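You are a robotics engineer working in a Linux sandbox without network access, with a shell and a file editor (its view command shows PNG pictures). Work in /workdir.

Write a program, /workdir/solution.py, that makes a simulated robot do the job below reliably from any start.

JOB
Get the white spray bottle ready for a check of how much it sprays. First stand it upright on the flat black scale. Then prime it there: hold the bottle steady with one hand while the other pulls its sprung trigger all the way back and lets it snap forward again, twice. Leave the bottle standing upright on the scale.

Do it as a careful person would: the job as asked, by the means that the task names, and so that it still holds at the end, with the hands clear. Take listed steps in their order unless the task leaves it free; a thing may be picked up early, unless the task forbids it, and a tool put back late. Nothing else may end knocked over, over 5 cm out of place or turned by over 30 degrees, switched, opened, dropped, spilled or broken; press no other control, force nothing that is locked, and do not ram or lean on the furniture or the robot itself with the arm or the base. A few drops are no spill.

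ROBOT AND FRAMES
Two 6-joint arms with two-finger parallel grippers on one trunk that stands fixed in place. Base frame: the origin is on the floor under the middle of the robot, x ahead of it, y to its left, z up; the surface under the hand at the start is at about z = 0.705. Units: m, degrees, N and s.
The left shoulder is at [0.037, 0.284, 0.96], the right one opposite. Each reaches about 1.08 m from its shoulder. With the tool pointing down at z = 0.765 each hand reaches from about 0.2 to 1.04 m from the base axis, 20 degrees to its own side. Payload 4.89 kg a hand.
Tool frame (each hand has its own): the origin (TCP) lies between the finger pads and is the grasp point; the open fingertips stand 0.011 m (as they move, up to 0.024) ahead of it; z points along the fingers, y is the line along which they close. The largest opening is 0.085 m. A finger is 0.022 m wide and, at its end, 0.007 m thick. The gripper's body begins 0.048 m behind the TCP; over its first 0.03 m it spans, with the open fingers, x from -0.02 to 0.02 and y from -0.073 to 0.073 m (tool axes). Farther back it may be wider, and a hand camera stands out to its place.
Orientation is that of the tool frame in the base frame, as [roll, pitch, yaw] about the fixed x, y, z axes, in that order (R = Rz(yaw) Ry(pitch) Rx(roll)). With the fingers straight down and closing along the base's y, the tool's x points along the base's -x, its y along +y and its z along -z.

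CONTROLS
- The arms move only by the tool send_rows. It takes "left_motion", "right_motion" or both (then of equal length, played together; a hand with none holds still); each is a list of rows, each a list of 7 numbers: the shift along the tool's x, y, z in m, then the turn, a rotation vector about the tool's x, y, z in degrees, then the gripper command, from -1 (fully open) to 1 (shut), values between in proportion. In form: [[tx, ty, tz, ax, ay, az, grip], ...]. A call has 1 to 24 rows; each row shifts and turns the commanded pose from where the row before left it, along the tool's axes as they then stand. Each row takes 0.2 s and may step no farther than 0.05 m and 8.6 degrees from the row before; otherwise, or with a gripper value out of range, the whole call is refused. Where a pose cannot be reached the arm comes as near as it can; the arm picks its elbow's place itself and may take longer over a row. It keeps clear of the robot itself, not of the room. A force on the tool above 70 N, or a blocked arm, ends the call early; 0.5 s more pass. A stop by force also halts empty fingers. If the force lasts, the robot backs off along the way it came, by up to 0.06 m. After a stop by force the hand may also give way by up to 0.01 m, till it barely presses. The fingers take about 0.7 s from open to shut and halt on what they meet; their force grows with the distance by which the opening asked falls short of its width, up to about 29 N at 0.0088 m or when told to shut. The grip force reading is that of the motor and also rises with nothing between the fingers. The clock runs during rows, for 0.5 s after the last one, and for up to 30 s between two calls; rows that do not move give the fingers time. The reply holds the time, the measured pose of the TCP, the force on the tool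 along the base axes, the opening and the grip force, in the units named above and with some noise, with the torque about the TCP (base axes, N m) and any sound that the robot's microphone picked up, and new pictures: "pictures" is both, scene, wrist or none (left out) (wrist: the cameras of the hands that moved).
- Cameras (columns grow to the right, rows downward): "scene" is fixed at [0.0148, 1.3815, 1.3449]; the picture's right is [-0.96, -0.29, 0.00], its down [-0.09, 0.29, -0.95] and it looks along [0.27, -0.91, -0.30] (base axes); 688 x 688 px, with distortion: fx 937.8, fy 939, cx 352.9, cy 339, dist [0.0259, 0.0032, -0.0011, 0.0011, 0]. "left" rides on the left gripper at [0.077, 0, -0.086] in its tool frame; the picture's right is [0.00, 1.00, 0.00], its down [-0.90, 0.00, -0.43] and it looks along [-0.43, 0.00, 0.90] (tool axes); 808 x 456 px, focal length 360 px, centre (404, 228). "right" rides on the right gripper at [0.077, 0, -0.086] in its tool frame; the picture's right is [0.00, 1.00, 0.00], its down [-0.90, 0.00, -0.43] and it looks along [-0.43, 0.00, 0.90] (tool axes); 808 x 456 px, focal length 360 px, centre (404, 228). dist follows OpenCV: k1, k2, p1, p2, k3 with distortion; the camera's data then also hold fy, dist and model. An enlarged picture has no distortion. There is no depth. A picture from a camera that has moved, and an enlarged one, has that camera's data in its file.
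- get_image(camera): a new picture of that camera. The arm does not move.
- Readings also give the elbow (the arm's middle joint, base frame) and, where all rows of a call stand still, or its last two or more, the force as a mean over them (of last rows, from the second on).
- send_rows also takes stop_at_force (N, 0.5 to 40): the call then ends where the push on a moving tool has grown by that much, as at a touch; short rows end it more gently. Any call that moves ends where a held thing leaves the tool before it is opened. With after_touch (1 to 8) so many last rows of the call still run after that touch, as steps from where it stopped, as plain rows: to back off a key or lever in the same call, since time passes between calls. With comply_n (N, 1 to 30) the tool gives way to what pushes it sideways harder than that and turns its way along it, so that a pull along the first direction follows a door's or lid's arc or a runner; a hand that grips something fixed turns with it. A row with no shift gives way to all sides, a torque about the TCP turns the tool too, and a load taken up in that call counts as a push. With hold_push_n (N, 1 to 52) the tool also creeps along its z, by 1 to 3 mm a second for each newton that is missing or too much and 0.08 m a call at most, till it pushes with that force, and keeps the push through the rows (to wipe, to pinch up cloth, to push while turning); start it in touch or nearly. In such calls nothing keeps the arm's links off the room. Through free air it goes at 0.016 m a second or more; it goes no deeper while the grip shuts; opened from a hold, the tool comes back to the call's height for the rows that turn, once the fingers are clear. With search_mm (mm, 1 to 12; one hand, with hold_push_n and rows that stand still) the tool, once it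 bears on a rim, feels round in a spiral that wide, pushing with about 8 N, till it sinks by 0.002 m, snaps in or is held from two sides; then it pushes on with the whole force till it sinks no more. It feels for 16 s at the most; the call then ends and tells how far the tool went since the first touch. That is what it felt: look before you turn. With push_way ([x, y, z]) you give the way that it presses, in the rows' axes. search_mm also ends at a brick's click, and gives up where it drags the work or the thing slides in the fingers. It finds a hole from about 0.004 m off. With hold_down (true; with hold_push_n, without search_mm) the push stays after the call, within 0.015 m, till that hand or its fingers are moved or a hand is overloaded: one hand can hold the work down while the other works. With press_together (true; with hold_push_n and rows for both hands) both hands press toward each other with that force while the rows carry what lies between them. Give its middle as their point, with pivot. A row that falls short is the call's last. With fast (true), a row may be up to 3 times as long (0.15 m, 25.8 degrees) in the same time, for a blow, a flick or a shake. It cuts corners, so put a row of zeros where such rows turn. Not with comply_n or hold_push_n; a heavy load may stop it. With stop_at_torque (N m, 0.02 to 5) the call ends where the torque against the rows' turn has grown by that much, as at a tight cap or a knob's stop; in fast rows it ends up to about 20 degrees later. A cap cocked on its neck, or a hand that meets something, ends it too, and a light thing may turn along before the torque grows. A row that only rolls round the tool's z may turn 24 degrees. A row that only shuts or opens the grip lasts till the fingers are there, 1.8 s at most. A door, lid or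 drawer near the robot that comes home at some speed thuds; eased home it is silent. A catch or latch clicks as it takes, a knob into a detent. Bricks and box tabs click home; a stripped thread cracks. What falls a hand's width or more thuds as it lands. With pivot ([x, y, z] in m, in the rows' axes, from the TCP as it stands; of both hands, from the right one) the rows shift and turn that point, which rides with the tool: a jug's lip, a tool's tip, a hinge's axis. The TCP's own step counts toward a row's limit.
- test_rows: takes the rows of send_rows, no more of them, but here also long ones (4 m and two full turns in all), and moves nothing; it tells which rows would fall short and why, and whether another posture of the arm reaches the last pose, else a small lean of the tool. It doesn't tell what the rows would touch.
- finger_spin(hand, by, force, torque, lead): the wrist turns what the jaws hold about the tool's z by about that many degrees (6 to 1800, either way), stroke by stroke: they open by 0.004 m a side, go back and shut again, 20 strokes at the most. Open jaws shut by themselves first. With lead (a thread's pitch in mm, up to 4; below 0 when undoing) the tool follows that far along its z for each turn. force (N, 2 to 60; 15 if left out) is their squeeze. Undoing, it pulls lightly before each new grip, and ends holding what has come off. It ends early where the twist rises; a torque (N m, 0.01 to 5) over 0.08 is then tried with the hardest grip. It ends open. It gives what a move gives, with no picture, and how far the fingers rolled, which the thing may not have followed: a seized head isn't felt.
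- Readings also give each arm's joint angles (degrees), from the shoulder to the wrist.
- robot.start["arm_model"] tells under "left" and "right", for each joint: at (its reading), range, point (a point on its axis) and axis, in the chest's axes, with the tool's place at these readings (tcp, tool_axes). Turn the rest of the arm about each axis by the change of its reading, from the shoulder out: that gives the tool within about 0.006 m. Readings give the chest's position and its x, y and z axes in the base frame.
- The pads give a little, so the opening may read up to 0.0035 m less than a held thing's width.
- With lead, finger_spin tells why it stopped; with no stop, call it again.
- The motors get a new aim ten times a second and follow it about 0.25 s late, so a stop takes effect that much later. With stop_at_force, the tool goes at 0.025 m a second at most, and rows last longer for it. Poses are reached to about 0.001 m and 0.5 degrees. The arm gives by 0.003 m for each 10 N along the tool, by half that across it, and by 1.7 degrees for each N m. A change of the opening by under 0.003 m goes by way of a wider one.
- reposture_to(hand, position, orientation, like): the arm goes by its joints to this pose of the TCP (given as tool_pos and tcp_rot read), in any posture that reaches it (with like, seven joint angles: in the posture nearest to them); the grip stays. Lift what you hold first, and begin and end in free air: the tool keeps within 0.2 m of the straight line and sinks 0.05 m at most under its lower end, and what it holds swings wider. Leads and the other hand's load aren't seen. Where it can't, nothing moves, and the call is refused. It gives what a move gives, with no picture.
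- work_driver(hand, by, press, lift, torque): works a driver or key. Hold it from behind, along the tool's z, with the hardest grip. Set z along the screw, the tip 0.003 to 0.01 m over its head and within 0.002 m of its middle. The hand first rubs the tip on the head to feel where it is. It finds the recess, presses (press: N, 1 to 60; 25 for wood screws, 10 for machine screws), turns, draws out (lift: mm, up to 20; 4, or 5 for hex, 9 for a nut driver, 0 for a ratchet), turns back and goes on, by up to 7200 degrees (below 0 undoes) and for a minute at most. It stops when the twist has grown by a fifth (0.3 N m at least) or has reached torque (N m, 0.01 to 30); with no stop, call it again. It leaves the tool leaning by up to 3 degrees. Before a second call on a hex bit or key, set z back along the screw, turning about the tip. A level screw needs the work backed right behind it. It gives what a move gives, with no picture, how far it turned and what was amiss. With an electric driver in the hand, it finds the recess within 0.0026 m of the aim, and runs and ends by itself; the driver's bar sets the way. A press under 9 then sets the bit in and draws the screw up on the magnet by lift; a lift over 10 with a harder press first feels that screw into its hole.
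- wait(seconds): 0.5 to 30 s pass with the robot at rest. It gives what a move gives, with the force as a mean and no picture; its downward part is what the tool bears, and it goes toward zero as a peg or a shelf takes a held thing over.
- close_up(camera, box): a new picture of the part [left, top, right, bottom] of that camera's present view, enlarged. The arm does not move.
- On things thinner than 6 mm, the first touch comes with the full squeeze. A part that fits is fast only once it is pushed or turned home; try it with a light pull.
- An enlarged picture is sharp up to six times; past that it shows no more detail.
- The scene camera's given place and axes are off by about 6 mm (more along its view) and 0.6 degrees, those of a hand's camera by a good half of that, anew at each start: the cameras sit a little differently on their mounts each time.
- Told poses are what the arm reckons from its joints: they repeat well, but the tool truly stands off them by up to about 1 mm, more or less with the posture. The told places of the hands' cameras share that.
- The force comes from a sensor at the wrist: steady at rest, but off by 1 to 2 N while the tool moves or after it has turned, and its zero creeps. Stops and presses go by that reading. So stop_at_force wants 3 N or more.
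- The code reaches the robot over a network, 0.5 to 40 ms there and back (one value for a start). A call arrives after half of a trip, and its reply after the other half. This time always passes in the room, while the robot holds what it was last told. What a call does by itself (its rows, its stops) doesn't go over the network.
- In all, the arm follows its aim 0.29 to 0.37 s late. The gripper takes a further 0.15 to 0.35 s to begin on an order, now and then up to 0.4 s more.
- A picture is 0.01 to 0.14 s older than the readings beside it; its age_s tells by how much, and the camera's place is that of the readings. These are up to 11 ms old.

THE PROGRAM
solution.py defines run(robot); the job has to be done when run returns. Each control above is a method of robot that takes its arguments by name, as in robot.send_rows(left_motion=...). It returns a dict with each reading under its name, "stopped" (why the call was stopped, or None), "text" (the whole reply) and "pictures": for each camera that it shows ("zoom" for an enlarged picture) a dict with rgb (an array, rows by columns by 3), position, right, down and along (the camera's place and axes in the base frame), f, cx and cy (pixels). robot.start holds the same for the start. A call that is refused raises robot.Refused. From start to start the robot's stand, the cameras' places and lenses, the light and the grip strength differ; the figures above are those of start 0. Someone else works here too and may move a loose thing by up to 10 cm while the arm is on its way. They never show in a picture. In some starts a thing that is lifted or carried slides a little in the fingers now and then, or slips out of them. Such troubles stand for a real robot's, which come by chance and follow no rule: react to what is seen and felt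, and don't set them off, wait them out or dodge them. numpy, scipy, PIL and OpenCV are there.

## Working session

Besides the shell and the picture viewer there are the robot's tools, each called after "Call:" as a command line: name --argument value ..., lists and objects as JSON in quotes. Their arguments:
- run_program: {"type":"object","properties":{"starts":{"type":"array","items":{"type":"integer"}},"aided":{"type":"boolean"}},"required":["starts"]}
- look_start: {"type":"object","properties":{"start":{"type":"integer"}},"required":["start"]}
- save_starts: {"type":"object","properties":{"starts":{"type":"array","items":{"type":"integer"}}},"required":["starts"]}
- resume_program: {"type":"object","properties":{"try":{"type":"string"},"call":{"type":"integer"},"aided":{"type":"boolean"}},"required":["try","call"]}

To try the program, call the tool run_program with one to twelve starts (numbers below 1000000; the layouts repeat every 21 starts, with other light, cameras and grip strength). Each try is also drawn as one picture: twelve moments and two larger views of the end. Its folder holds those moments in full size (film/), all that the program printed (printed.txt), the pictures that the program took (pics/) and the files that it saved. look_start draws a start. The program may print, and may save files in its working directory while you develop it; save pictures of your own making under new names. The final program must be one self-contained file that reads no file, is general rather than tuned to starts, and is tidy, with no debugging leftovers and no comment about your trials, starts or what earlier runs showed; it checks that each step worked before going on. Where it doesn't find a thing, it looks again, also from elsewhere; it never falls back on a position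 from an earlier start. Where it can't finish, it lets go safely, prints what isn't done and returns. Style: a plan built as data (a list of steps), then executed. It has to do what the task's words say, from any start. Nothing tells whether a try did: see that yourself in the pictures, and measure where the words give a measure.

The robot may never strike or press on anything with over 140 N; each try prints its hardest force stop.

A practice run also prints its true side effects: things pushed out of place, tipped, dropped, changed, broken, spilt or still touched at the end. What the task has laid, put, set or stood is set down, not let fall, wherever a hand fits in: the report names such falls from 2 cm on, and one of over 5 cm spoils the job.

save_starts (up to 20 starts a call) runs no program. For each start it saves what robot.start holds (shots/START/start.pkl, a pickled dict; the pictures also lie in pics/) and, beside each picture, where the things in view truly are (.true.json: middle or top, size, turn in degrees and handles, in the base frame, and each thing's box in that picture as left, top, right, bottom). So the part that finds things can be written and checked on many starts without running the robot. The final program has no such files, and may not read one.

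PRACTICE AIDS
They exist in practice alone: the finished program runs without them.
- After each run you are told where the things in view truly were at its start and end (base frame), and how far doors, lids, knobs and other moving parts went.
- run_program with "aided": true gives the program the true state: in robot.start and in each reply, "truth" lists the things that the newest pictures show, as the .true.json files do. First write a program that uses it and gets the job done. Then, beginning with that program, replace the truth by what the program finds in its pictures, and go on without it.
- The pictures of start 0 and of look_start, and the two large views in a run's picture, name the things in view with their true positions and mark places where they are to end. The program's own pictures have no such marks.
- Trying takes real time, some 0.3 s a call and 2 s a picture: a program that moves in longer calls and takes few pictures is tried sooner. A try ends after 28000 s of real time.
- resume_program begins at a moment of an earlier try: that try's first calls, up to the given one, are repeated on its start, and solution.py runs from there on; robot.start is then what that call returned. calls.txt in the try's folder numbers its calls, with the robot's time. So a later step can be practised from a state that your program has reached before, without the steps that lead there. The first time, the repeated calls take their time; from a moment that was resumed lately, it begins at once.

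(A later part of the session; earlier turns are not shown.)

Call:
run_program --starts '[200,201,202,203,204,205,206,207,208,209,210,211]'

```text
start 200: the program ran to its end; ended at 110 s after 78 calls; force stops 0; side effects: none; picture: runs/014_start200/film.png
truly, at the start (base frame, m): spray bottle middle [0.383, -0.1, 0.84], turned 180.0 degrees; kitchen scale pan top [0.577, 0.135, 0.723], turned 90.0 degrees; spray bottle trigger middle [0.419, -0.1, 0.93], turned to -0.0 degrees (shut 0.0, open 20.0); press lever middle [0.547, 0.399, 0.947], turned to -0.0 degrees (shut 0.0, open 110.0); press ram middle [0.58, 0.35, 0.86], slid to -0.0 (shut 0.0, open 0.048); lock barrel middle [0.582, -0.369, 0.717], turned -155.0 degrees; lock barrel middle [0.58, -0.346, 0.717], turned 43.0 degrees; lock barrel middle [0.559, -0.371, 0.716], turned -9.0 degrees; lock barrel middle [0.564, -0.328, 0.717], turned -152.0 degrees; lock barrel middle [0.553, -0.35, 0.716], turned 108.0 degrees; lock barrel middle [0.522, -0.364, 0.717], turned -129.0 degrees; kitchen scale tare button middle [0.681, 0.19, 0.724], slid to -0.0 (shut 0.0, open 0.002); lock plunger middle [0.582, -0.234, 0.714], turned 177.0 degrees; white parts tray middle [0.532, -0.275, 0.712], turned 90.0 degrees; parts basket middle [0.673, -0.607, 0.742], turned 83.0 degrees; lock plunger middle [0.735, -0.562, 0.713], turned 150.0 degrees
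truly, at the end (base frame, m): spray bottle middle [0.576, 0.123, 0.858], turned 137.0 degrees; kitchen scale pan top [0.577, 0.135, 0.723], turned 90.0 degrees; spray bottle trigger middle [0.603, 0.099, 0.948], turned to -0.0 degrees (shut 0.0, open 20.0); press lever middle [0.547, 0.399, 0.947], turned to -0.0 degrees (shut 0.0, open 110.0); press ram middle [0.58, 0.35, 0.86], slid to -0.0 (shut 0.0, open 0.048); lock barrel middle [0.522, -0.364, 0.717], turned -129.0 degrees; kitchen scale middle [0.595, 0.135, 0.714], turned 90.0 degrees; lock barrel middle [0.559, -0.371, 0.716], turned -9.0 degrees; lock barrel middle [0.553, -0.35, 0.716], turned 108.0 degrees; lock barrel middle [0.582, -0.369, 0.717], turned -155.0 degrees; lock barrel middle [0.564, -0.328, 0.717], turned -152.0 degrees; kitchen scale tare button middle [0.681, 0.19, 0.724], slid to -0.0 (shut 0.0, open 0.002); lock barrel middle [0.58, -0.346, 0.717], turned 43.0 degrees; white parts tray middle [0.532, -0.275, 0.712], turned 90.0 degrees; cord lock middle [0.514, -0.024, 0.718], turned 40.0 degrees; cord lock button middle [0.522, -0.033, 0.715], slid to -0.0 (shut 0.0, open 0.004)
truly, parts that move: spray bottle trigger turns from 0 (shut) to 20 (open) degrees: -0 at the start, -0 to 20 on the way, -0 at the end; press lever turns from 0 (shut) to 110 (open) degrees: -0 at the start, -0 to -0 on the way, -0 at the end; press ram slides from 0 (shut) to 48 (open) mm: -0 at the start, -0 to -0 on the way, -0 at the end; kitchen scale tare button slides from 0 (shut) to 2 (open) mm: -0 at the start, -0 to -0 on the way, -0 at the end; cord lock button slides from 0 (shut) to 4 (open) mm: -0 at the start, -0 to -0 on the way, -0 at the end
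Done: the bottle stands on the scale and is primed with two pulls.

start 201: the program ran to its end; ended at 119 s after 89 calls; force stops 0; side effects: none; picture: runs/014_start201/film.png
truly, at the start (base frame, m): spray bottle middle [0.433, -0.1, 0.84], turned 180.0 degrees; kitchen scale pan top [0.627, 0.135, 0.723], turned 90.0 degrees; spray bottle trigger middle [0.469, -0.1, 0.93], turned to -0.0 degrees (shut 0.0, open 20.0); press lever middle [0.597, 0.399, 0.947], turned to -0.0 degrees (shut 0.0, open 110.0); press ram middle [0.63, 0.35, 0.86], slid to -0.0 (shut 0.0, open 0.048); kitchen scale middle [0.645, 0.135, 0.714], turned 90.0 degrees; kitchen scale tare button middle [0.731, 0.19, 0.724], slid to -0.0 (shut 0.0, open 0.002); lock plunger middle [0.558, -0.188, 0.714], turned -177.0 degrees; cord lock middle [0.564, -0.024, 0.718], turned 40.0 degrees; lock plunger middle [0.595, -0.204, 0.714], turned -98.0 degrees; lock plunger middle [0.607, -0.183, 0.714], turned 129.0 degrees; lock plunger middle [0.619, -0.212, 0.714], turned -112.0 degrees; cord lock button middle [0.572, -0.033, 0.715], slid to -0.0 (shut 0.0, open 0.004); cord lock button middle [0.577, -0.118, 0.715], slid to -0.0 (shut 0.0, open 0.004); cord lock middle [0.588, -0.114, 0.718], turned -70.0 degrees; white parts tray middle [0.582, -0.275, 0.712], turned 90.0 degrees
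truly, at the end (base frame, m): spray bottle middle [0.623, 0.128, 0.858], turned 136.0 degrees; kitchen scale pan top [0.627, 0.135, 0.723], turned 90.0 degrees; spray bottle trigger middle [0.65, 0.102, 0.948], turned to -0.0 degrees (shut 0.0, open 20.0); press lever middle [0.597, 0.399, 0.947], turned to -0.0 degrees (shut 0.0, open 110.0); press ram middle [0.63, 0.35, 0.86], slid to -0.0 (shut 0.0, open 0.048); kitchen scale middle [0.645, 0.135, 0.714], turned 90.0 degrees; lock barrel middle [0.572, -0.364, 0.717], turned -129.0 degrees; kitchen scale tare button middle [0.731, 0.19, 0.724], slid to -0.0 (shut 0.0, open 0.002); lock barrel middle [0.609, -0.371, 0.716], turned -9.0 degrees; lock barrel middle [0.603, -0.35, 0.716], turned 108.0 degrees; lock barrel middle [0.614, -0.328, 0.717], turned -152.0 degrees; lock barrel middle [0.632, -0.369, 0.717], turned -155.0 degrees; lock barrel middle [0.63, -0.346, 0.717], turned 43.0 degrees; cord lock middle [0.564, -0.024, 0.718], turned 40.0 degrees; cord lock button middle [0.572, -0.033, 0.715], slid to -0.0 (shut 0.0, open 0.004); white parts tray middle [0.582, -0.275, 0.712], turned 90.0 degrees
truly, parts that move: spray bottle trigger turns from 0 (shut) to 20 (open) degrees: -0 at the start, -0 to 20 on the way, -0 at the end; press lever turns from 0 (shut) to 110 (open) degrees: -0 at the start, -0 to -0 on the way, -0 at the end; press ram slides from 0 (shut) to 48 (open) mm: -0 at the start, -0 to -0 on the way, -0 at the end; kitchen scale tare button slides from 0 (shut) to 2 (open) mm: -0 at the start, -0 to -0 on the way, -0 at the end; cord lock button slides from 0 (shut) to 4 (open) mm: -0 at the start, -0 to -0 on the way, -0 at the end
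Done: the bottle stands on the scale and is primed with two pulls.

start 202: the program ran to its end; ended at 110 s after 80 calls; force stops 0; side effects: none; picture: runs/014_start202/film.png
truly, at the start (base frame, m): spray bottle middle [0.383, -0.05, 0.84], turned 180.0 degrees; kitchen scale pan top [0.577, 0.185, 0.723], turned 90.0 degrees; spray bottle trigger middle [0.419, -0.05, 0.93], turned to -0.0 degrees (shut 0.0, open 20.0); press lever middle [0.547, 0.449, 0.947], turned to -0.0 degrees (shut 0.0, open 110.0); press ram middle [0.58, 0.4, 0.86], slid to -0.0 (shut 0.0, open 0.048); lock plunger middle [0.545, -0.154, 0.714], turned -98.0 degrees; lock plunger middle [0.557, -0.133, 0.714], turned 129.0 degrees; lock plunger middle [0.569, -0.162, 0.714], turned -112.0 degrees; lock plunger middle [0.508, -0.138, 0.714], turned -177.0 degrees; lock plunger middle [0.579, -0.141, 0.714], turned -136.0 degrees; lock plunger middle [0.582, -0.184, 0.714], turned 177.0 degrees; cord lock middle [0.538, -0.064, 0.718], turned -70.0 degrees; cord lock button middle [0.527, -0.068, 0.715], slid to -0.0 (shut 0.0, open 0.004); cord lock middle [0.572, -0.062, 0.718], turned -120.0 degrees; cord lock button middle [0.562, -0.056, 0.715], slid to -0.0 (shut 0.0, open 0.004); white parts tray middle [0.532, -0.225, 0.712], turned 90.0 degrees
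truly, at the end (base frame, m): spray bottle middle [0.573, 0.168, 0.858], turned 140.0 degrees; kitchen scale pan top [0.577, 0.185, 0.723], turned 90.0 degrees; spray bottle trigger middle [0.602, 0.144, 0.948], turned to -0.0 degrees (shut 0.0, open 20.0); press lever middle [0.547, 0.449, 0.947], turned to -0.0 degrees (shut 0.0, open 110.0); press ram middle [0.58, 0.4, 0.86], slid to -0.0 (shut 0.0, open 0.048); kitchen scale middle [0.595, 0.185, 0.714], turned 90.0 degrees; lock barrel middle [0.522, -0.314, 0.717], turned -129.0 degrees; lock barrel middle [0.559, -0.321, 0.716], turned -9.0 degrees; kitchen scale tare button middle [0.681, 0.24, 0.724], slid to -0.0 (shut 0.0, open 0.002); lock barrel middle [0.553, -0.3, 0.716], turned 108.0 degrees; lock barrel middle [0.582, -0.319, 0.717], turned -155.0 degrees; lock barrel middle [0.58, -0.296, 0.717], turned 43.0 degrees; lock barrel middle [0.564, -0.278, 0.717], turned -152.0 degrees; cord lock middle [0.514, 0.026, 0.718], turned 40.0 degrees; cord lock button middle [0.522, 0.017, 0.715], slid to -0.0 (shut 0.0, open 0.004); cord lock middle [0.57, 0.002, 0.718], turned -20.0 degrees
truly, parts that move: spray bottle trigger turns from 0 (shut) to 20 (open) degrees: -0 at the start, -0 to 20 on the way, -0 at the end; press lever turns from 0 (shut) to 110 (open) degrees: -0 at the start, -0 to -0 on the way, -0 at the end; press ram slides from 0 (shut) to 48 (open) mm: -0 at the start, -0 to -0 on the way, -0 at the end; cord lock button slides from 0 (shut) to 4 (open) mm: -0 at the start, -0 to -0 on the way, -0 at the end; kitchen scale tare button slides from 0 (shut) to 2 (open) mm: -0 at the start, -0 to -0 on the way, -0 at the end
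Done: the bottle stands on the scale and is primed with two pulls.

start 203: the program ran to its end; ended at 107 s after 80 calls; force stops 0; side effects: none; picture: runs/014_start203/film.png
truly, at the start (base frame, m): spray bottle middle [0.383, -0.1, 0.84], turned 180.0 degrees; kitchen scale pan top [0.577, 0.135, 0.723], turned 90.0 degrees; spray bottle trigger middle [0.419, -0.1, 0.93], turned to -0.0 degrees (shut 0.0, open 20.0); press lever middle [0.547, 0.399, 0.947], turned to -0.0 degrees (shut 0.0, open 110.0); press ram middle [0.58, 0.35, 0.86], slid to -0.0 (shut 0.0, open 0.048); kitchen scale tare button middle [0.681, 0.19, 0.724], slid to -0.0 (shut 0.0, open 0.002); lock plunger middle [0.545, -0.204, 0.714], turned -98.0 degrees; lock plunger middle [0.508, -0.188, 0.714], turned -177.0 degrees; lock plunger middle [0.557, -0.183, 0.714], turned 129.0 degrees; lock plunger middle [0.569, -0.212, 0.714], turned -112.0 degrees; lock plunger middle [0.579, -0.191, 0.714], turned -136.0 degrees; lock plunger middle [0.582, -0.234, 0.714], turned 177.0 degrees; cord lock middle [0.538, -0.114, 0.718], turned -70.0 degrees; cord lock button middle [0.527, -0.118, 0.715], slid to -0.0 (shut 0.0, open 0.004); white parts tray middle [0.532, -0.275, 0.712], turned 90.0 degrees; cord lock middle [0.572, -0.112, 0.718], turned -120.0 degrees
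truly, at the end (base frame, m): spray bottle middle [0.587, 0.13, 0.858], turned 137.0 degrees; kitchen scale pan top [0.577, 0.135, 0.723], turned 90.0 degrees; spray bottle trigger middle [0.614, 0.105, 0.948], turned to -0.0 degrees (shut 0.0, open 20.0); press lever middle [0.547, 0.399, 0.947], turned to -0.0 degrees (shut 0.0, open 110.0); press ram middle [0.58, 0.35, 0.86], slid to -0.0 (shut 0.0, open 0.048); lock barrel middle [0.522, -0.364, 0.717], turned -129.0 degrees; kitchen scale middle [0.595, 0.135, 0.714], turned 90.0 degrees; lock barrel middle [0.559, -0.371, 0.716], turned -9.0 degrees; lock barrel middle [0.553, -0.35, 0.716], turned 108.0 degrees; kitchen scale tare button middle [0.681, 0.19, 0.724], slid to -0.0 (shut 0.0, open 0.002); lock barrel middle [0.582, -0.369, 0.717], turned -155.0 degrees; lock barrel middle [0.564, -0.328, 0.717], turned -152.0 degrees; lock barrel middle [0.58, -0.346, 0.717], turned 43.0 degrees; white parts tray middle [0.532, -0.275, 0.712], turned 90.0 degrees; cord lock middle [0.514, -0.024, 0.718], turned 40.0 degrees; cord lock middle [0.57, -0.048, 0.718], turned -20.0 degrees
truly, parts that move: spray bottle trigger turns from 0 (shut) to 20 (open) degrees: -0 at the start, -0 to 20 on the way, -0 at the end; press lever turns from 0 (shut) to 110 (open) degrees: -0 at the start, -0 to -0 on the way, -0 at the end; press ram slides from 0 (shut) to 48 (open) mm: -0 at the start, -0 to -0 on the way, -0 at the end; kitchen scale tare button slides from 0 (shut) to 2 (open) mm: -0 at the start, -0 to -0 on the way, -0 at the end; cord lock button slides from 0 (shut) to 4 (open) mm: -0 at the start, -0 to -0 on the way, -0 at the end
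Done: the bottle stands on the scale and is primed with two pulls.

start 204: the program ran to its end; ended at 106 s after 78 calls; force stops 0; side effects: none; picture: runs/014_start204/film.png
truly, at the start (base frame, m): spray bottle middle [0.433, -0.1, 0.84], turned 180.0 degrees; kitchen scale pan top [0.627, 0.135, 0.723], turned 90.0 degrees; spray bottle trigger middle [0.469, -0.1, 0.93], turned to -0.0 degrees (shut 0.0, open 20.0); press lever middle [0.597, 0.399, 0.947], turned to -0.0 degrees (shut 0.0, open 110.0); press ram middle [0.63, 0.35, 0.86], slid to -0.0 (shut 0.0, open 0.048); lock barrel middle [0.614, -0.328, 0.717], turned -152.0 degrees; lock barrel middle [0.572, -0.364, 0.717], turned -129.0 degrees; white parts tray middle [0.582, -0.275, 0.712], turned 90.0 degrees; lock barrel middle [0.603, -0.35, 0.716], turned 108.0 degrees; lock barrel middle [0.63, -0.346, 0.717], turned 43.0 degrees; lock barrel middle [0.609, -0.371, 0.716], turned -9.0 degrees; lock plunger middle [0.595, -0.204, 0.714], turned -98.0 degrees; lock plunger middle [0.632, -0.234, 0.714], turned 177.0 degrees; lock plunger middle [0.619, -0.212, 0.714], turned -112.0 degrees; lock barrel middle [0.632, -0.369, 0.717], turned -155.0 degrees; lock plunger middle [0.558, -0.188, 0.714], turned -177.0 degrees
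truly, at the end (base frame, m): spray bottle middle [0.624, 0.132, 0.858], turned 135.0 degrees; kitchen scale pan top [0.627, 0.135, 0.723], turned 90.0 degrees; spray bottle trigger middle [0.65, 0.106, 0.948], turned to -0.0 degrees (shut 0.0, open 20.0); press lever middle [0.597, 0.399, 0.947], turned to -0.0 degrees (shut 0.0, open 110.0); press ram middle [0.63, 0.35, 0.86], slid to -0.0 (shut 0.0, open 0.048); kitchen scale middle [0.645, 0.135, 0.714], turned 90.0 degrees; lock barrel middle [0.572, -0.364, 0.717], turned -129.0 degrees; kitchen scale tare button middle [0.731, 0.19, 0.724], slid to -0.0 (shut 0.0, open 0.002); lock barrel middle [0.609, -0.371, 0.716], turned -9.0 degrees; lock barrel middle [0.603, -0.35, 0.716], turned 108.0 degrees; lock barrel middle [0.614, -0.328, 0.717], turned -152.0 degrees; lock barrel middle [0.632, -0.369, 0.717], turned -155.0 degrees; lock barrel middle [0.63, -0.346, 0.717], turned 43.0 degrees; cord lock middle [0.564, -0.024, 0.718], turned 40.0 degrees; white parts tray middle [0.582, -0.275, 0.712], turned 90.0 degrees; cord lock middle [0.62, -0.048, 0.718], turned -20.0 degrees
truly, parts that move: spray bottle trigger turns from 0 (shut) to 20 (open) degrees: -0 at the start, -0 to 20 on the way, -0 at the end; press lever turns from 0 (shut) to 110 (open) degrees: -0 at the start, -0 to -0 on the way, -0 at the end; press ram slides from 0 (shut) to 48 (open) mm: -0 at the start, -0 to -0 on the way, -0 at the end; kitchen scale tare button slides from 0 (shut) to 2 (open) mm: -0 at the start, -0 to -0 on the way, -0 at the end; cord lock button slides from 0 (shut) to 4 (open) mm: -0 at the start, -0 to -0 on the way, -0 at the end
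Done: the bottle stands on the scale and is primed with two pulls.

start 205: the program ran to its end; ended at 110 s after 80 calls; force stops 0; side effects: none; picture: runs/014_start205/film.png
truly, at the start (base frame, m): spray bottle middle [0.383, -0.05, 0.84], turned 180.0 degrees; kitchen scale pan top [0.577, 0.185, 0.723], turned 90.0 degrees; spray bottle trigger middle [0.419, -0.05, 0.93], turned to -0.0 degrees (shut 0.0, open 20.0); press lever middle [0.547, 0.449, 0.947], turned to -0.0 degrees (shut 0.0, open 110.0); press ram middle [0.58, 0.4, 0.86], slid to -0.0 (shut 0.0, open 0.048); press counter reset key middle [0.615, 0.492, 0.855], slid to -0.0 (shut 0.0, open 0.002); lock plunger middle [0.582, -0.184, 0.714], turned 177.0 degrees; lock plunger middle [0.569, -0.162, 0.714], turned -112.0 degrees; lock plunger middle [0.579, -0.141, 0.714], turned -136.0 degrees; lock barrel middle [0.564, -0.278, 0.717], turned -152.0 degrees; lock barrel middle [0.58, -0.296, 0.717], turned 43.0 degrees; lock plunger middle [0.545, -0.154, 0.714], turned -98.0 degrees; lock plunger middle [0.557, -0.133, 0.714], turned 129.0 degrees; lock barrel middle [0.582, -0.319, 0.717], turned -155.0 degrees; lock barrel middle [0.553, -0.3, 0.716], turned 108.0 degrees; white parts tray middle [0.532, -0.225, 0.712], turned 90.0 degrees
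truly, at the end (base frame, m): spray bottle middle [0.582, 0.186, 0.858], turned 141.0 degrees; kitchen scale pan top [0.577, 0.185, 0.723], turned 90.0 degrees; spray bottle trigger middle [0.61, 0.163, 0.948], turned to -0.0 degrees (shut 0.0, open 20.0); press lever middle [0.547, 0.449, 0.947], turned to -0.0 degrees (shut 0.0, open 110.0); press ram middle [0.58, 0.4, 0.86], slid to -0.0 (shut 0.0, open 0.048); kitchen scale middle [0.595, 0.185, 0.714], turned 90.0 degrees; lock barrel middle [0.522, -0.314, 0.717], turned -129.0 degrees; kitchen scale tare button middle [0.681, 0.24, 0.724], slid to -0.0 (shut 0.0, open 0.002); lock barrel middle [0.559, -0.321, 0.716], turned -9.0 degrees; lock barrel middle [0.553, -0.3, 0.716], turned 108.0 degrees; lock barrel middle [0.582, -0.319, 0.717], turned -155.0 degrees; lock barrel middle [0.58, -0.296, 0.717], turned 43.0 degrees; lock barrel middle [0.564, -0.278, 0.717], turned -152.0 degrees; cord lock middle [0.514, 0.026, 0.718], turned 40.0 degrees; cord lock middle [0.57, 0.002, 0.718], turned -20.0 degrees; cord lock button middle [0.522, 0.017, 0.715], slid to -0.0 (shut 0.0, open 0.004)
truly, parts that move: spray bottle trigger turns from 0 (shut) to 20 (open) degrees: -0 at the start, -0 to 20 on the way, -0 at the end; press lever turns from 0 (shut) to 110 (open) degrees: -0 at the start, -0 to -0 on the way, -0 at the end; press ram slides from 0 (shut) to 48 (open) mm: -0 at the start, -0 to -0 on the way, -0 at the end; press counter reset key slides from 0 (shut) to 2 (open) mm: -0 at the start, -0 to -0 on the way, -0 at the end; kitchen scale tare button slides from 0 (shut) to 2 (open) mm: -0 at the start, -0 to -0 on the way, -0 at the end; tally count key slides from 0 (shut) to 2 (open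) mm: -0 at the start, -0 to -0 on the way, -0 at the end; cord lock button slides from 0 (shut) to 4 (open) mm: -0 at the start, -0 to -0 on the way, -0 at the end
Done: the bottle stands on the scale and is primed with two pulls.

start 206: the program ran to its end; ended at 115 s after 87 calls; force stops 0; side effects: none; picture: runs/014_start206/film.png
truly, at the start (base frame, m): spray bottle middle [0.383, -0.1, 0.84], turned 180.0 degrees; kitchen scale pan top [0.577, 0.135, 0.723], turned 90.0 degrees; spray bottle trigger middle [0.419, -0.1, 0.93], turned to -0.0 degrees (shut 0.0, open 20.0); press lever middle [0.547, 0.399, 0.947], turned to -0.0 degrees (shut 0.0, open 110.0); press ram middle [0.58, 0.35, 0.86], slid to -0.0 (shut 0.0, open 0.048); kitchen scale tare button middle [0.681, 0.19, 0.724], slid to -0.0 (shut 0.0, open 0.002); kitchen scale middle [0.595, 0.135, 0.714], turned 90.0 degrees; lock plunger middle [0.545, -0.204, 0.714], turned -98.0 degrees; lock plunger middle [0.508, -0.188, 0.714], turned -177.0 degrees; lock plunger middle [0.569, -0.212, 0.714], turned -112.0 degrees; lock plunger middle [0.557, -0.183, 0.714], turned 129.0 degrees; lock plunger middle [0.579, -0.191, 0.714], turned -136.0 degrees; lock plunger middle [0.582, -0.234, 0.714], turned 177.0 degrees; cord lock middle [0.538, -0.114, 0.718], turned -70.0 degrees; white parts tray middle [0.532, -0.275, 0.712], turned 90.0 degrees; cord lock button middle [0.527, -0.118, 0.715], slid to -0.0 (shut 0.0, open 0.004)
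truly, at the end (base frame, m): spray bottle middle [0.57, 0.125, 0.858], turned 137.0 degrees; kitchen scale pan top [0.577, 0.135, 0.723], turned 90.0 degrees; spray bottle trigger middle [0.596, 0.101, 0.948], turned to -0.0 degrees (shut 0.0, open 20.0); press lever middle [0.547, 0.399, 0.947], turned to -0.0 degrees (shut 0.0, open 110.0); press ram middle [0.58, 0.35, 0.86], slid to -0.0 (shut 0.0, open 0.048); lock barrel middle [0.522, -0.364, 0.717], turned -129.0 degrees; kitchen scale middle [0.595, 0.135, 0.714], turned 90.0 degrees; lock barrel middle [0.559, -0.371, 0.716], turned -9.0 degrees; lock barrel middle [0.553, -0.35, 0.716], turned 108.0 degrees; lock barrel middle [0.582, -0.369, 0.717], turned -155.0 degrees; kitchen scale tare button middle [0.681, 0.19, 0.724], slid to -0.0 (shut 0.0, open 0.002); lock barrel middle [0.564, -0.328, 0.717], turned -152.0 degrees; lock barrel middle [0.58, -0.346, 0.717], turned 43.0 degrees; white parts tray middle [0.532, -0.275, 0.712], turned 90.0 degrees; cord lock middle [0.514, -0.024, 0.718], turned 40.0 degrees; cord lock button middle [0.522, -0.033, 0.715], slid to -0.0 (shut 0.0, open 0.004)
truly, parts that move: spray bottle trigger turns from 0 (shut) to 20 (open) degrees: -0 at the start, -0 to 20 on the way, -0 at the end; press lever turns from 0 (shut) to 110 (open) degrees: -0 at the start, -0 to -0 on the way, -0 at the end; press ram slides from 0 (shut) to 48 (open) mm: -0 at the start, -0 to -0 on the way, -0 at the end; kitchen scale tare button slides from 0 (shut) to 2 (open) mm: -0 at the start, -0 to -0 on the way, -0 at the end; cord lock button slides from 0 (shut) to 4 (open) mm: -0 at the start, -0 to -0 on the way, -0 at the end
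Done: the bottle stands on the scale and is primed with two pulls.

start 207: the program ran to its end; ended at 106 s after 78 calls; force stops 0; side effects: none; picture: runs/014_start207/film.png
truly, at the start (base frame, m): spray bottle middle [0.383, -0.1, 0.84], turned 180.0 degrees; kitchen scale pan top [0.577, 0.135, 0.723], turned 90.0 degrees; spray bottle trigger middle [0.419, -0.1, 0.93], turned to -0.0 degrees (shut 0.0, open 20.0); press lever middle [0.547, 0.399, 0.947], turned to -0.0 degrees (shut 0.0, open 110.0); press ram middle [0.58, 0.35, 0.86], slid to -0.0 (shut 0.0, open 0.048); lock barrel middle [0.582, -0.369, 0.717], turned -155.0 degrees; lock barrel middle [0.58, -0.346, 0.717], turned 43.0 degrees; lock spring middle [0.756, -0.377, 0.707], turned 80.0 degrees; lock barrel middle [0.564, -0.328, 0.717], turned -152.0 degrees; lock barrel middle [0.559, -0.371, 0.716], turned -9.0 degrees; lock barrel middle [0.553, -0.35, 0.716], turned 108.0 degrees; lock barrel middle [0.522, -0.364, 0.717], turned -129.0 degrees; lock plunger middle [0.582, -0.234, 0.714], turned 177.0 degrees; white parts tray middle [0.532, -0.275, 0.712], turned 90.0 degrees; lock plunger middle [0.569, -0.212, 0.714], turned -112.0 degrees; lock plunger middle [0.579, -0.191, 0.714], turned -136.0 degrees
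truly, at the end (base frame, m): spray bottle middle [0.584, 0.137, 0.858], turned 137.0 degrees; kitchen scale pan top [0.577, 0.135, 0.723], turned 90.0 degrees; spray bottle trigger middle [0.61, 0.112, 0.948], turned to -0.0 degrees (shut 0.0, open 20.0); press lever middle [0.547, 0.399, 0.947], turned to -0.0 degrees (shut 0.0, open 110.0); press ram middle [0.58, 0.35, 0.86], slid to -0.0 (shut 0.0, open 0.048); lock barrel middle [0.522, -0.364, 0.717], turned -129.0 degrees; kitchen scale middle [0.595, 0.135, 0.714], turned 90.0 degrees; lock barrel middle [0.559, -0.371, 0.716], turned -9.0 degrees; lock barrel middle [0.553, -0.35, 0.716], turned 108.0 degrees; lock barrel middle [0.582, -0.369, 0.717], turned -155.0 degrees; kitchen scale tare button middle [0.681, 0.19, 0.724], slid to -0.0 (shut 0.0, open 0.002); lock barrel middle [0.564, -0.328, 0.717], turned -152.0 degrees; lock barrel middle [0.58, -0.346, 0.717], turned 43.0 degrees; white parts tray middle [0.532, -0.275, 0.712], turned 90.0 degrees; cord lock middle [0.514, -0.024, 0.718], turned 40.0 degrees; cord lock middle [0.57, -0.048, 0.718], turned -20.0 degrees
truly, parts that move: spray bottle trigger turns from 0 (shut) to 20 (open) degrees: -0 at the start, -0 to 20 on the way, -0 at the end; press lever turns from 0 (shut) to 110 (open) degrees: -0 at the start, -0 to -0 on the way, -0 at the end; press ram slides from 0 (shut) to 48 (open) mm: -0 at the start, -0 to -0 on the way, -0 at the end; kitchen scale tare button slides from 0 (shut) to 2 (open) mm: -0 at the start, -0 to -0 on the way, -0 at the end; cord lock button slides from 0 (shut) to 4 (open) mm: -0 at the start, -0 to -0 on the way, -0 at the end
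Done: the bottle stands on the scale and is primed with two pulls.

start 208: the program ran to its end; ended at 108 s after 78 calls; force stops 0; side effects: none; picture: runs/014_start208/film.png
truly, at the start (base frame, m): spray bottle middle [0.383, -0.1, 0.84], turned 180.0 degrees; kitchen scale pan top [0.577, 0.135, 0.723], turned 90.0 degrees; spray bottle trigger middle [0.419, -0.1, 0.93], turned to -0.0 degrees (shut 0.0, open 20.0); press ram middle [0.58, 0.35, 0.86], slid to -0.0 (shut 0.0, open 0.048); press lever middle [0.547, 0.399, 0.947], turned to -0.0 degrees (shut 0.0, open 110.0); kitchen scale tare button middle [0.681, 0.19, 0.724], slid to -0.0 (shut 0.0, open 0.002); kitchen scale middle [0.595, 0.135, 0.714], turned 90.0 degrees; lock plunger middle [0.582, -0.234, 0.714], turned 177.0 degrees; lock barrel middle [0.58, -0.346, 0.717], turned 43.0 degrees; lock barrel middle [0.564, -0.328, 0.717], turned -152.0 degrees; lock plunger middle [0.569, -0.212, 0.714], turned -112.0 degrees; lock plunger middle [0.579, -0.191, 0.714], turned -136.0 degrees; lock barrel middle [0.582, -0.369, 0.717], turned -155.0 degrees; lock barrel middle [0.553, -0.35, 0.716], turned 108.0 degrees; lock plunger middle [0.545, -0.204, 0.714], turned -98.0 degrees; lock plunger middle [0.557, -0.183, 0.714], turned 129.0 degrees
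truly, at the end (base frame, m): spray bottle middle [0.576, 0.124, 0.858], turned 137.0 degrees; kitchen scale pan top [0.577, 0.135, 0.723], turned 90.0 degrees; spray bottle trigger middle [0.603, 0.099, 0.948], turned to -0.0 degrees (shut 0.0, open 20.0); press lever middle [0.547, 0.399, 0.947], turned to -0.0 degrees (shut 0.0, open 110.0); press ram middle [0.58, 0.35, 0.86], slid to -0.0 (shut 0.0, open 0.048); lock barrel middle [0.522, -0.364, 0.717], turned -129.0 degrees; kitchen scale middle [0.595, 0.135, 0.714], turned 90.0 degrees; lock barrel middle [0.559, -0.371, 0.716], turned -9.0 degrees; lock barrel middle [0.553, -0.35, 0.716], turned 108.0 degrees; lock barrel middle [0.582, -0.369, 0.717], turned -155.0 degrees; lock barrel middle [0.564, -0.328, 0.717], turned -152.0 degrees; kitchen scale tare button middle [0.681, 0.19, 0.724], slid to -0.0 (shut 0.0, open 0.002); lock barrel middle [0.58, -0.346, 0.717], turned 43.0 degrees; white parts tray middle [0.532, -0.275, 0.712], turned 90.0 degrees; cord lock middle [0.514, -0.024, 0.718], turned 40.0 degrees; cord lock button middle [0.522, -0.033, 0.715], slid to -0.0 (shut 0.0, open 0.004)
truly, parts that move: spray bottle trigger turns from 0 (shut) to 20 (open) degrees: -0 at the start, -0 to 20 on the way, -0 at the end; press ram slides from 0 (shut) to 48 (open) mm: -0 at the start, -0 to -0 on the way, -0 at the end; press lever turns from 0 (shut) to 110 (open) degrees: -0 at the start, -0 to -0 on the way, -0 at the end; kitchen scale tare button slides from 0 (shut) to 2 (open) mm: -0 at the start, -0 to -0 on the way, -0 at the end; cord lock button slides from 0 (shut) to 4 (open) mm: -0 at the start, -0 to -0 on the way, -0 at the end
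Done: the bottle stands on the scale and is primed with two pulls.

start 209: the program ran to its end; ended at 110 s after 78 calls; force stops 0; side effects: none; picture: runs/014_start209/film.png
truly, at the start (base frame, m): spray bottle middle [0.383, -0.1, 0.84], turned 180.0 degrees; kitchen scale pan top [0.577, 0.135, 0.723], turned 90.0 degrees; spray bottle trigger middle [0.419, -0.1, 0.93], turned to -0.0 degrees (shut 0.0, open 20.0); press lever middle [0.547, 0.399, 0.947], turned to -0.0 degrees (shut 0.0, open 110.0); press ram middle [0.58, 0.35, 0.86], slid to -0.0 (shut 0.0, open 0.048); lock plunger middle [0.545, -0.204, 0.714], turned -98.0 degrees; lock plunger middle [0.508, -0.188, 0.714], turned -177.0 degrees; lock plunger middle [0.557, -0.183, 0.714], turned 129.0 degrees; lock plunger middle [0.569, -0.212, 0.714], turned -112.0 degrees; lock plunger middle [0.579, -0.191, 0.714], turned -136.0 degrees; lock plunger middle [0.582, -0.234, 0.714], turned 177.0 degrees; cord lock middle [0.538, -0.114, 0.718], turned -70.0 degrees; cord lock button middle [0.527, -0.118, 0.715], slid to -0.0 (shut 0.0, open 0.004); white parts tray middle [0.532, -0.275, 0.712], turned 90.0 degrees; cord lock middle [0.572, -0.112, 0.718], turned -120.0 degrees; cord lock button middle [0.562, -0.106, 0.715], slid to -0.0 (shut 0.0, open 0.004)
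truly, at the end (base frame, m): spray bottle middle [0.578, 0.137, 0.858], turned 137.0 degrees; kitchen scale pan top [0.577, 0.135, 0.723], turned 90.0 degrees; spray bottle trigger middle [0.604, 0.112, 0.948], turned to -0.0 degrees (shut 0.0, open 20.0); press lever middle [0.547, 0.399, 0.947], turned to -0.0 degrees (shut 0.0, open 110.0); press ram middle [0.58, 0.35, 0.86], slid to -0.0 (shut 0.0, open 0.048); kitchen scale middle [0.595, 0.135, 0.714], turned 90.0 degrees; lock barrel middle [0.522, -0.364, 0.717], turned -129.0 degrees; lock barrel middle [0.559, -0.371, 0.716], turned -9.0 degrees; lock barrel middle [0.553, -0.35, 0.716], turned 108.0 degrees; kitchen scale tare button middle [0.681, 0.19, 0.724], slid to -0.0 (shut 0.0, open 0.002); lock barrel middle [0.582, -0.369, 0.717], turned -155.0 degrees; lock barrel middle [0.564, -0.328, 0.717], turned -152.0 degrees; lock barrel middle [0.58, -0.346, 0.717], turned 43.0 degrees; white parts tray middle [0.532, -0.275, 0.712], turned 90.0 degrees; cord lock middle [0.514, -0.024, 0.718], turned 40.0 degrees; cord lock button middle [0.522, -0.033, 0.715], slid to -0.0 (shut 0.0, open 0.004)
truly, parts that move: spray bottle trigger turns from 0 (shut) to 20 (open) degrees: -0 at the start, -0 to 20 on the way, -0 at the end; press lever turns from 0 (shut) to 110 (open) degrees: -0 at the start, -0 to -0 on the way, -0 at the end; press ram slides from 0 (shut) to 48 (open) mm: -0 at the start, -0 to -0 on the way, -0 at the end; cord lock button slides from 0 (shut) to 4 (open) mm: -0 at the start, -0 to -0 on the way, -0 at the end; kitchen scale tare button slides from 0 (shut) to 2 (open) mm: -0 at the start, -0 to -0 on the way, -0 at the end; tally count key slides from 0 (shut) to 2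 (open) mm: -0 at the start, -0 to -0 on the way, -0 at the end
Done: the bottle stands on the scale and is primed with two pulls.

start 210: the program ran to its end; ended at 127 s after 102 calls; force stops 0; side effects: none; picture: runs/014_start210/film.png
truly, at the start (base frame, m): spray bottle middle [0.433, -0.1, 0.84], turned 180.0 degrees; kitchen scale pan top [0.627, 0.135, 0.723], turned 90.0 degrees; spray bottle trigger middle [0.469, -0.1, 0.93], turned to -0.0 degrees (shut 0.0, open 20.0); press lever middle [0.597, 0.399, 0.947], turned to -0.0 degrees (shut 0.0, open 110.0); press ram middle [0.63, 0.35, 0.86], slid to -0.0 (shut 0.0, open 0.048); kitchen scale middle [0.645, 0.135, 0.714], turned 90.0 degrees; lock barrel middle [0.632, -0.369, 0.717], turned -155.0 degrees; kitchen scale tare button middle [0.731, 0.19, 0.724], slid to -0.0 (shut 0.0, open 0.002); lock barrel middle [0.63, -0.346, 0.717], turned 43.0 degrees; lock barrel middle [0.609, -0.371, 0.716], turned -9.0 degrees; lock barrel middle [0.614, -0.328, 0.717], turned -152.0 degrees; lock barrel middle [0.603, -0.35, 0.716], turned 108.0 degrees; lock barrel middle [0.572, -0.364, 0.717], turned -129.0 degrees; parts basket middle [0.723, -0.607, 0.742], turned 83.0 degrees; white parts tray middle [0.582, -0.275, 0.712], turned 90.0 degrees; lock plunger middle [0.632, -0.234, 0.714], turned 177.0 degrees
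truly, at the end (base frame, m): spray bottle middle [0.619, 0.137, 0.858], turned 136.0 degrees; kitchen scale pan top [0.627, 0.135, 0.723], turned 90.0 degrees; spray bottle trigger middle [0.645, 0.111, 0.948], turned to -0.0 degrees (shut 0.0, open 20.0); press lever middle [0.597, 0.399, 0.947], turned to -0.0 degrees (shut 0.0, open 110.0); press ram middle [0.63, 0.35, 0.86], slid to -0.0 (shut 0.0, open 0.048); kitchen scale middle [0.645, 0.135, 0.714], turned 90.0 degrees; lock barrel middle [0.572, -0.364, 0.717], turned -129.0 degrees; kitchen scale tare button middle [0.731, 0.19, 0.724], slid to -0.0 (shut 0.0, open 0.002); lock barrel middle [0.609, -0.371, 0.716], turned -9.0 degrees; lock barrel middle [0.603, -0.35, 0.716], turned 108.0 degrees; lock barrel middle [0.614, -0.328, 0.717], turned -152.0 degrees; lock barrel middle [0.632, -0.369, 0.717], turned -155.0 degrees; lock barrel middle [0.63, -0.346, 0.717], turned 43.0 degrees; cord lock middle [0.564, -0.024, 0.718], turned 40.0 degrees; white parts tray middle [0.582, -0.275, 0.712], turned 90.0 degrees; cord lock button middle [0.572, -0.033, 0.715], slid to -0.0 (shut 0.0, open 0.004)
truly, parts that move: spray bottle trigger turns from 0 (shut) to 20 (open) degrees: -0 at the start, -0 to 20 on the way, -0 at the end; press lever turns from 0 (shut) to 110 (open) degrees: -0 at the start, -0 to -0 on the way, -0 at the end; press ram slides from 0 (shut) to 48 (open) mm: -0 at the start, -0 to -0 on the way, -0 at the end; kitchen scale tare button slides from 0 (shut) to 2 (open) mm: -0 at the start, -0 to -0 on the way, -0 at the end; cord lock button slides from 0 (shut) to 4 (open) mm: -0 at the start, -0 to -0 on the way, -0 at the end
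Done: the bottle stands on the scale and is primed with two pulls.

start 211: the program ran to its end; ended at 115 s after 81 calls; force stops 0; side effects: none; picture: runs/014_start211/film.png
truly, at the start (base frame, m): spray bottle middle [0.383, -0.05, 0.84], turned 180.0 degrees; kitchen scale pan top [0.577, 0.185, 0.723], turned 90.0 degrees; spray bottle trigger middle [0.419, -0.05, 0.93], turned to -0.0 degrees (shut 0.0, open 20.0); press lever middle [0.547, 0.449, 0.947], turned to -0.0 degrees (shut 0.0, open 110.0); press ram middle [0.58, 0.4, 0.86], slid to -0.0 (shut 0.0, open 0.048); kitchen scale tare button middle [0.681, 0.24, 0.724], slid to -0.0 (shut 0.0, open 0.002); kitchen scale middle [0.595, 0.185, 0.714], turned 90.0 degrees; lock plunger middle [0.582, -0.184, 0.714], turned 177.0 degrees; lock plunger middle [0.579, -0.141, 0.714], turned -136.0 degrees; lock plunger middle [0.569, -0.162, 0.714], turned -112.0 degrees; lock spring middle [0.58, -0.222, 0.711], turned 160.0 degrees; lock plunger middle [0.557, -0.133, 0.714], turned 129.0 degrees; lock spring middle [0.571, -0.235, 0.711], turned 157.0 degrees; lock plunger middle [0.545, -0.154, 0.714], turned -98.0 degrees; lock barrel middle [0.564, -0.278, 0.717], turned -152.0 degrees; cord lock middle [0.572, -0.062, 0.718], turned -120.0 degrees
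truly, at the end (base frame, m): spray bottle middle [0.577, 0.201, 0.858], turned 142.0 degrees; kitchen scale pan top [0.577, 0.185, 0.723], turned 90.0 degrees; spray bottle trigger middle [0.606, 0.178, 0.948], turned to -0.0 degrees (shut 0.0, open 20.0); press lever middle [0.547, 0.449, 0.947], turned to -0.0 degrees (shut 0.0, open 110.0); press ram middle [0.58, 0.4, 0.86], slid to -0.0 (shut 0.0, open 0.048); kitchen scale middle [0.595, 0.185, 0.714], turned 90.0 degrees; lock barrel middle [0.522, -0.314, 0.717], turned -129.0 degrees; kitchen scale tare button middle [0.681, 0.24, 0.724], slid to -0.0 (shut 0.0, open 0.002); lock barrel middle [0.559, -0.321, 0.716], turned -9.0 degrees; lock barrel middle [0.553, -0.3, 0.716], turned 108.0 degrees; lock barrel middle [0.582, -0.319, 0.717], turned -155.0 degrees; lock barrel middle [0.58, -0.296, 0.717], turned 43.0 degrees; lock barrel middle [0.564, -0.278, 0.717], turned -152.0 degrees; cord lock middle [0.514, 0.026, 0.718], turned 40.0 degrees; white parts tray middle [0.532, -0.225, 0.712], turned 90.0 degrees; lock spring middle [0.571, -0.235, 0.711], turned 157.0 degrees
truly, parts that move: spray bottle trigger turns from 0 (shut) to 20 (open) degrees: -0 at the start, -0 to 20 on the way, -0 at the end; press lever turns from 0 (shut) to 110 (open) degrees: -0 at the start, -0 to -0 on the way, -0 at the end; press ram slides from 0 (shut) to 48 (open) mm: -0 at the start, -0 to -0 on the way, -0 at the end; kitchen scale tare button slides from 0 (shut) to 2 (open) mm: -0 at the start, -0 to -0 on the way, -0 at the end; cord lock button slides from 0 (shut) to 4 (open) mm: -0 at the start, -0 to -0 on the way, -0 at the end
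Done: the bottle stands on the scale and is primed with two pulls.
```

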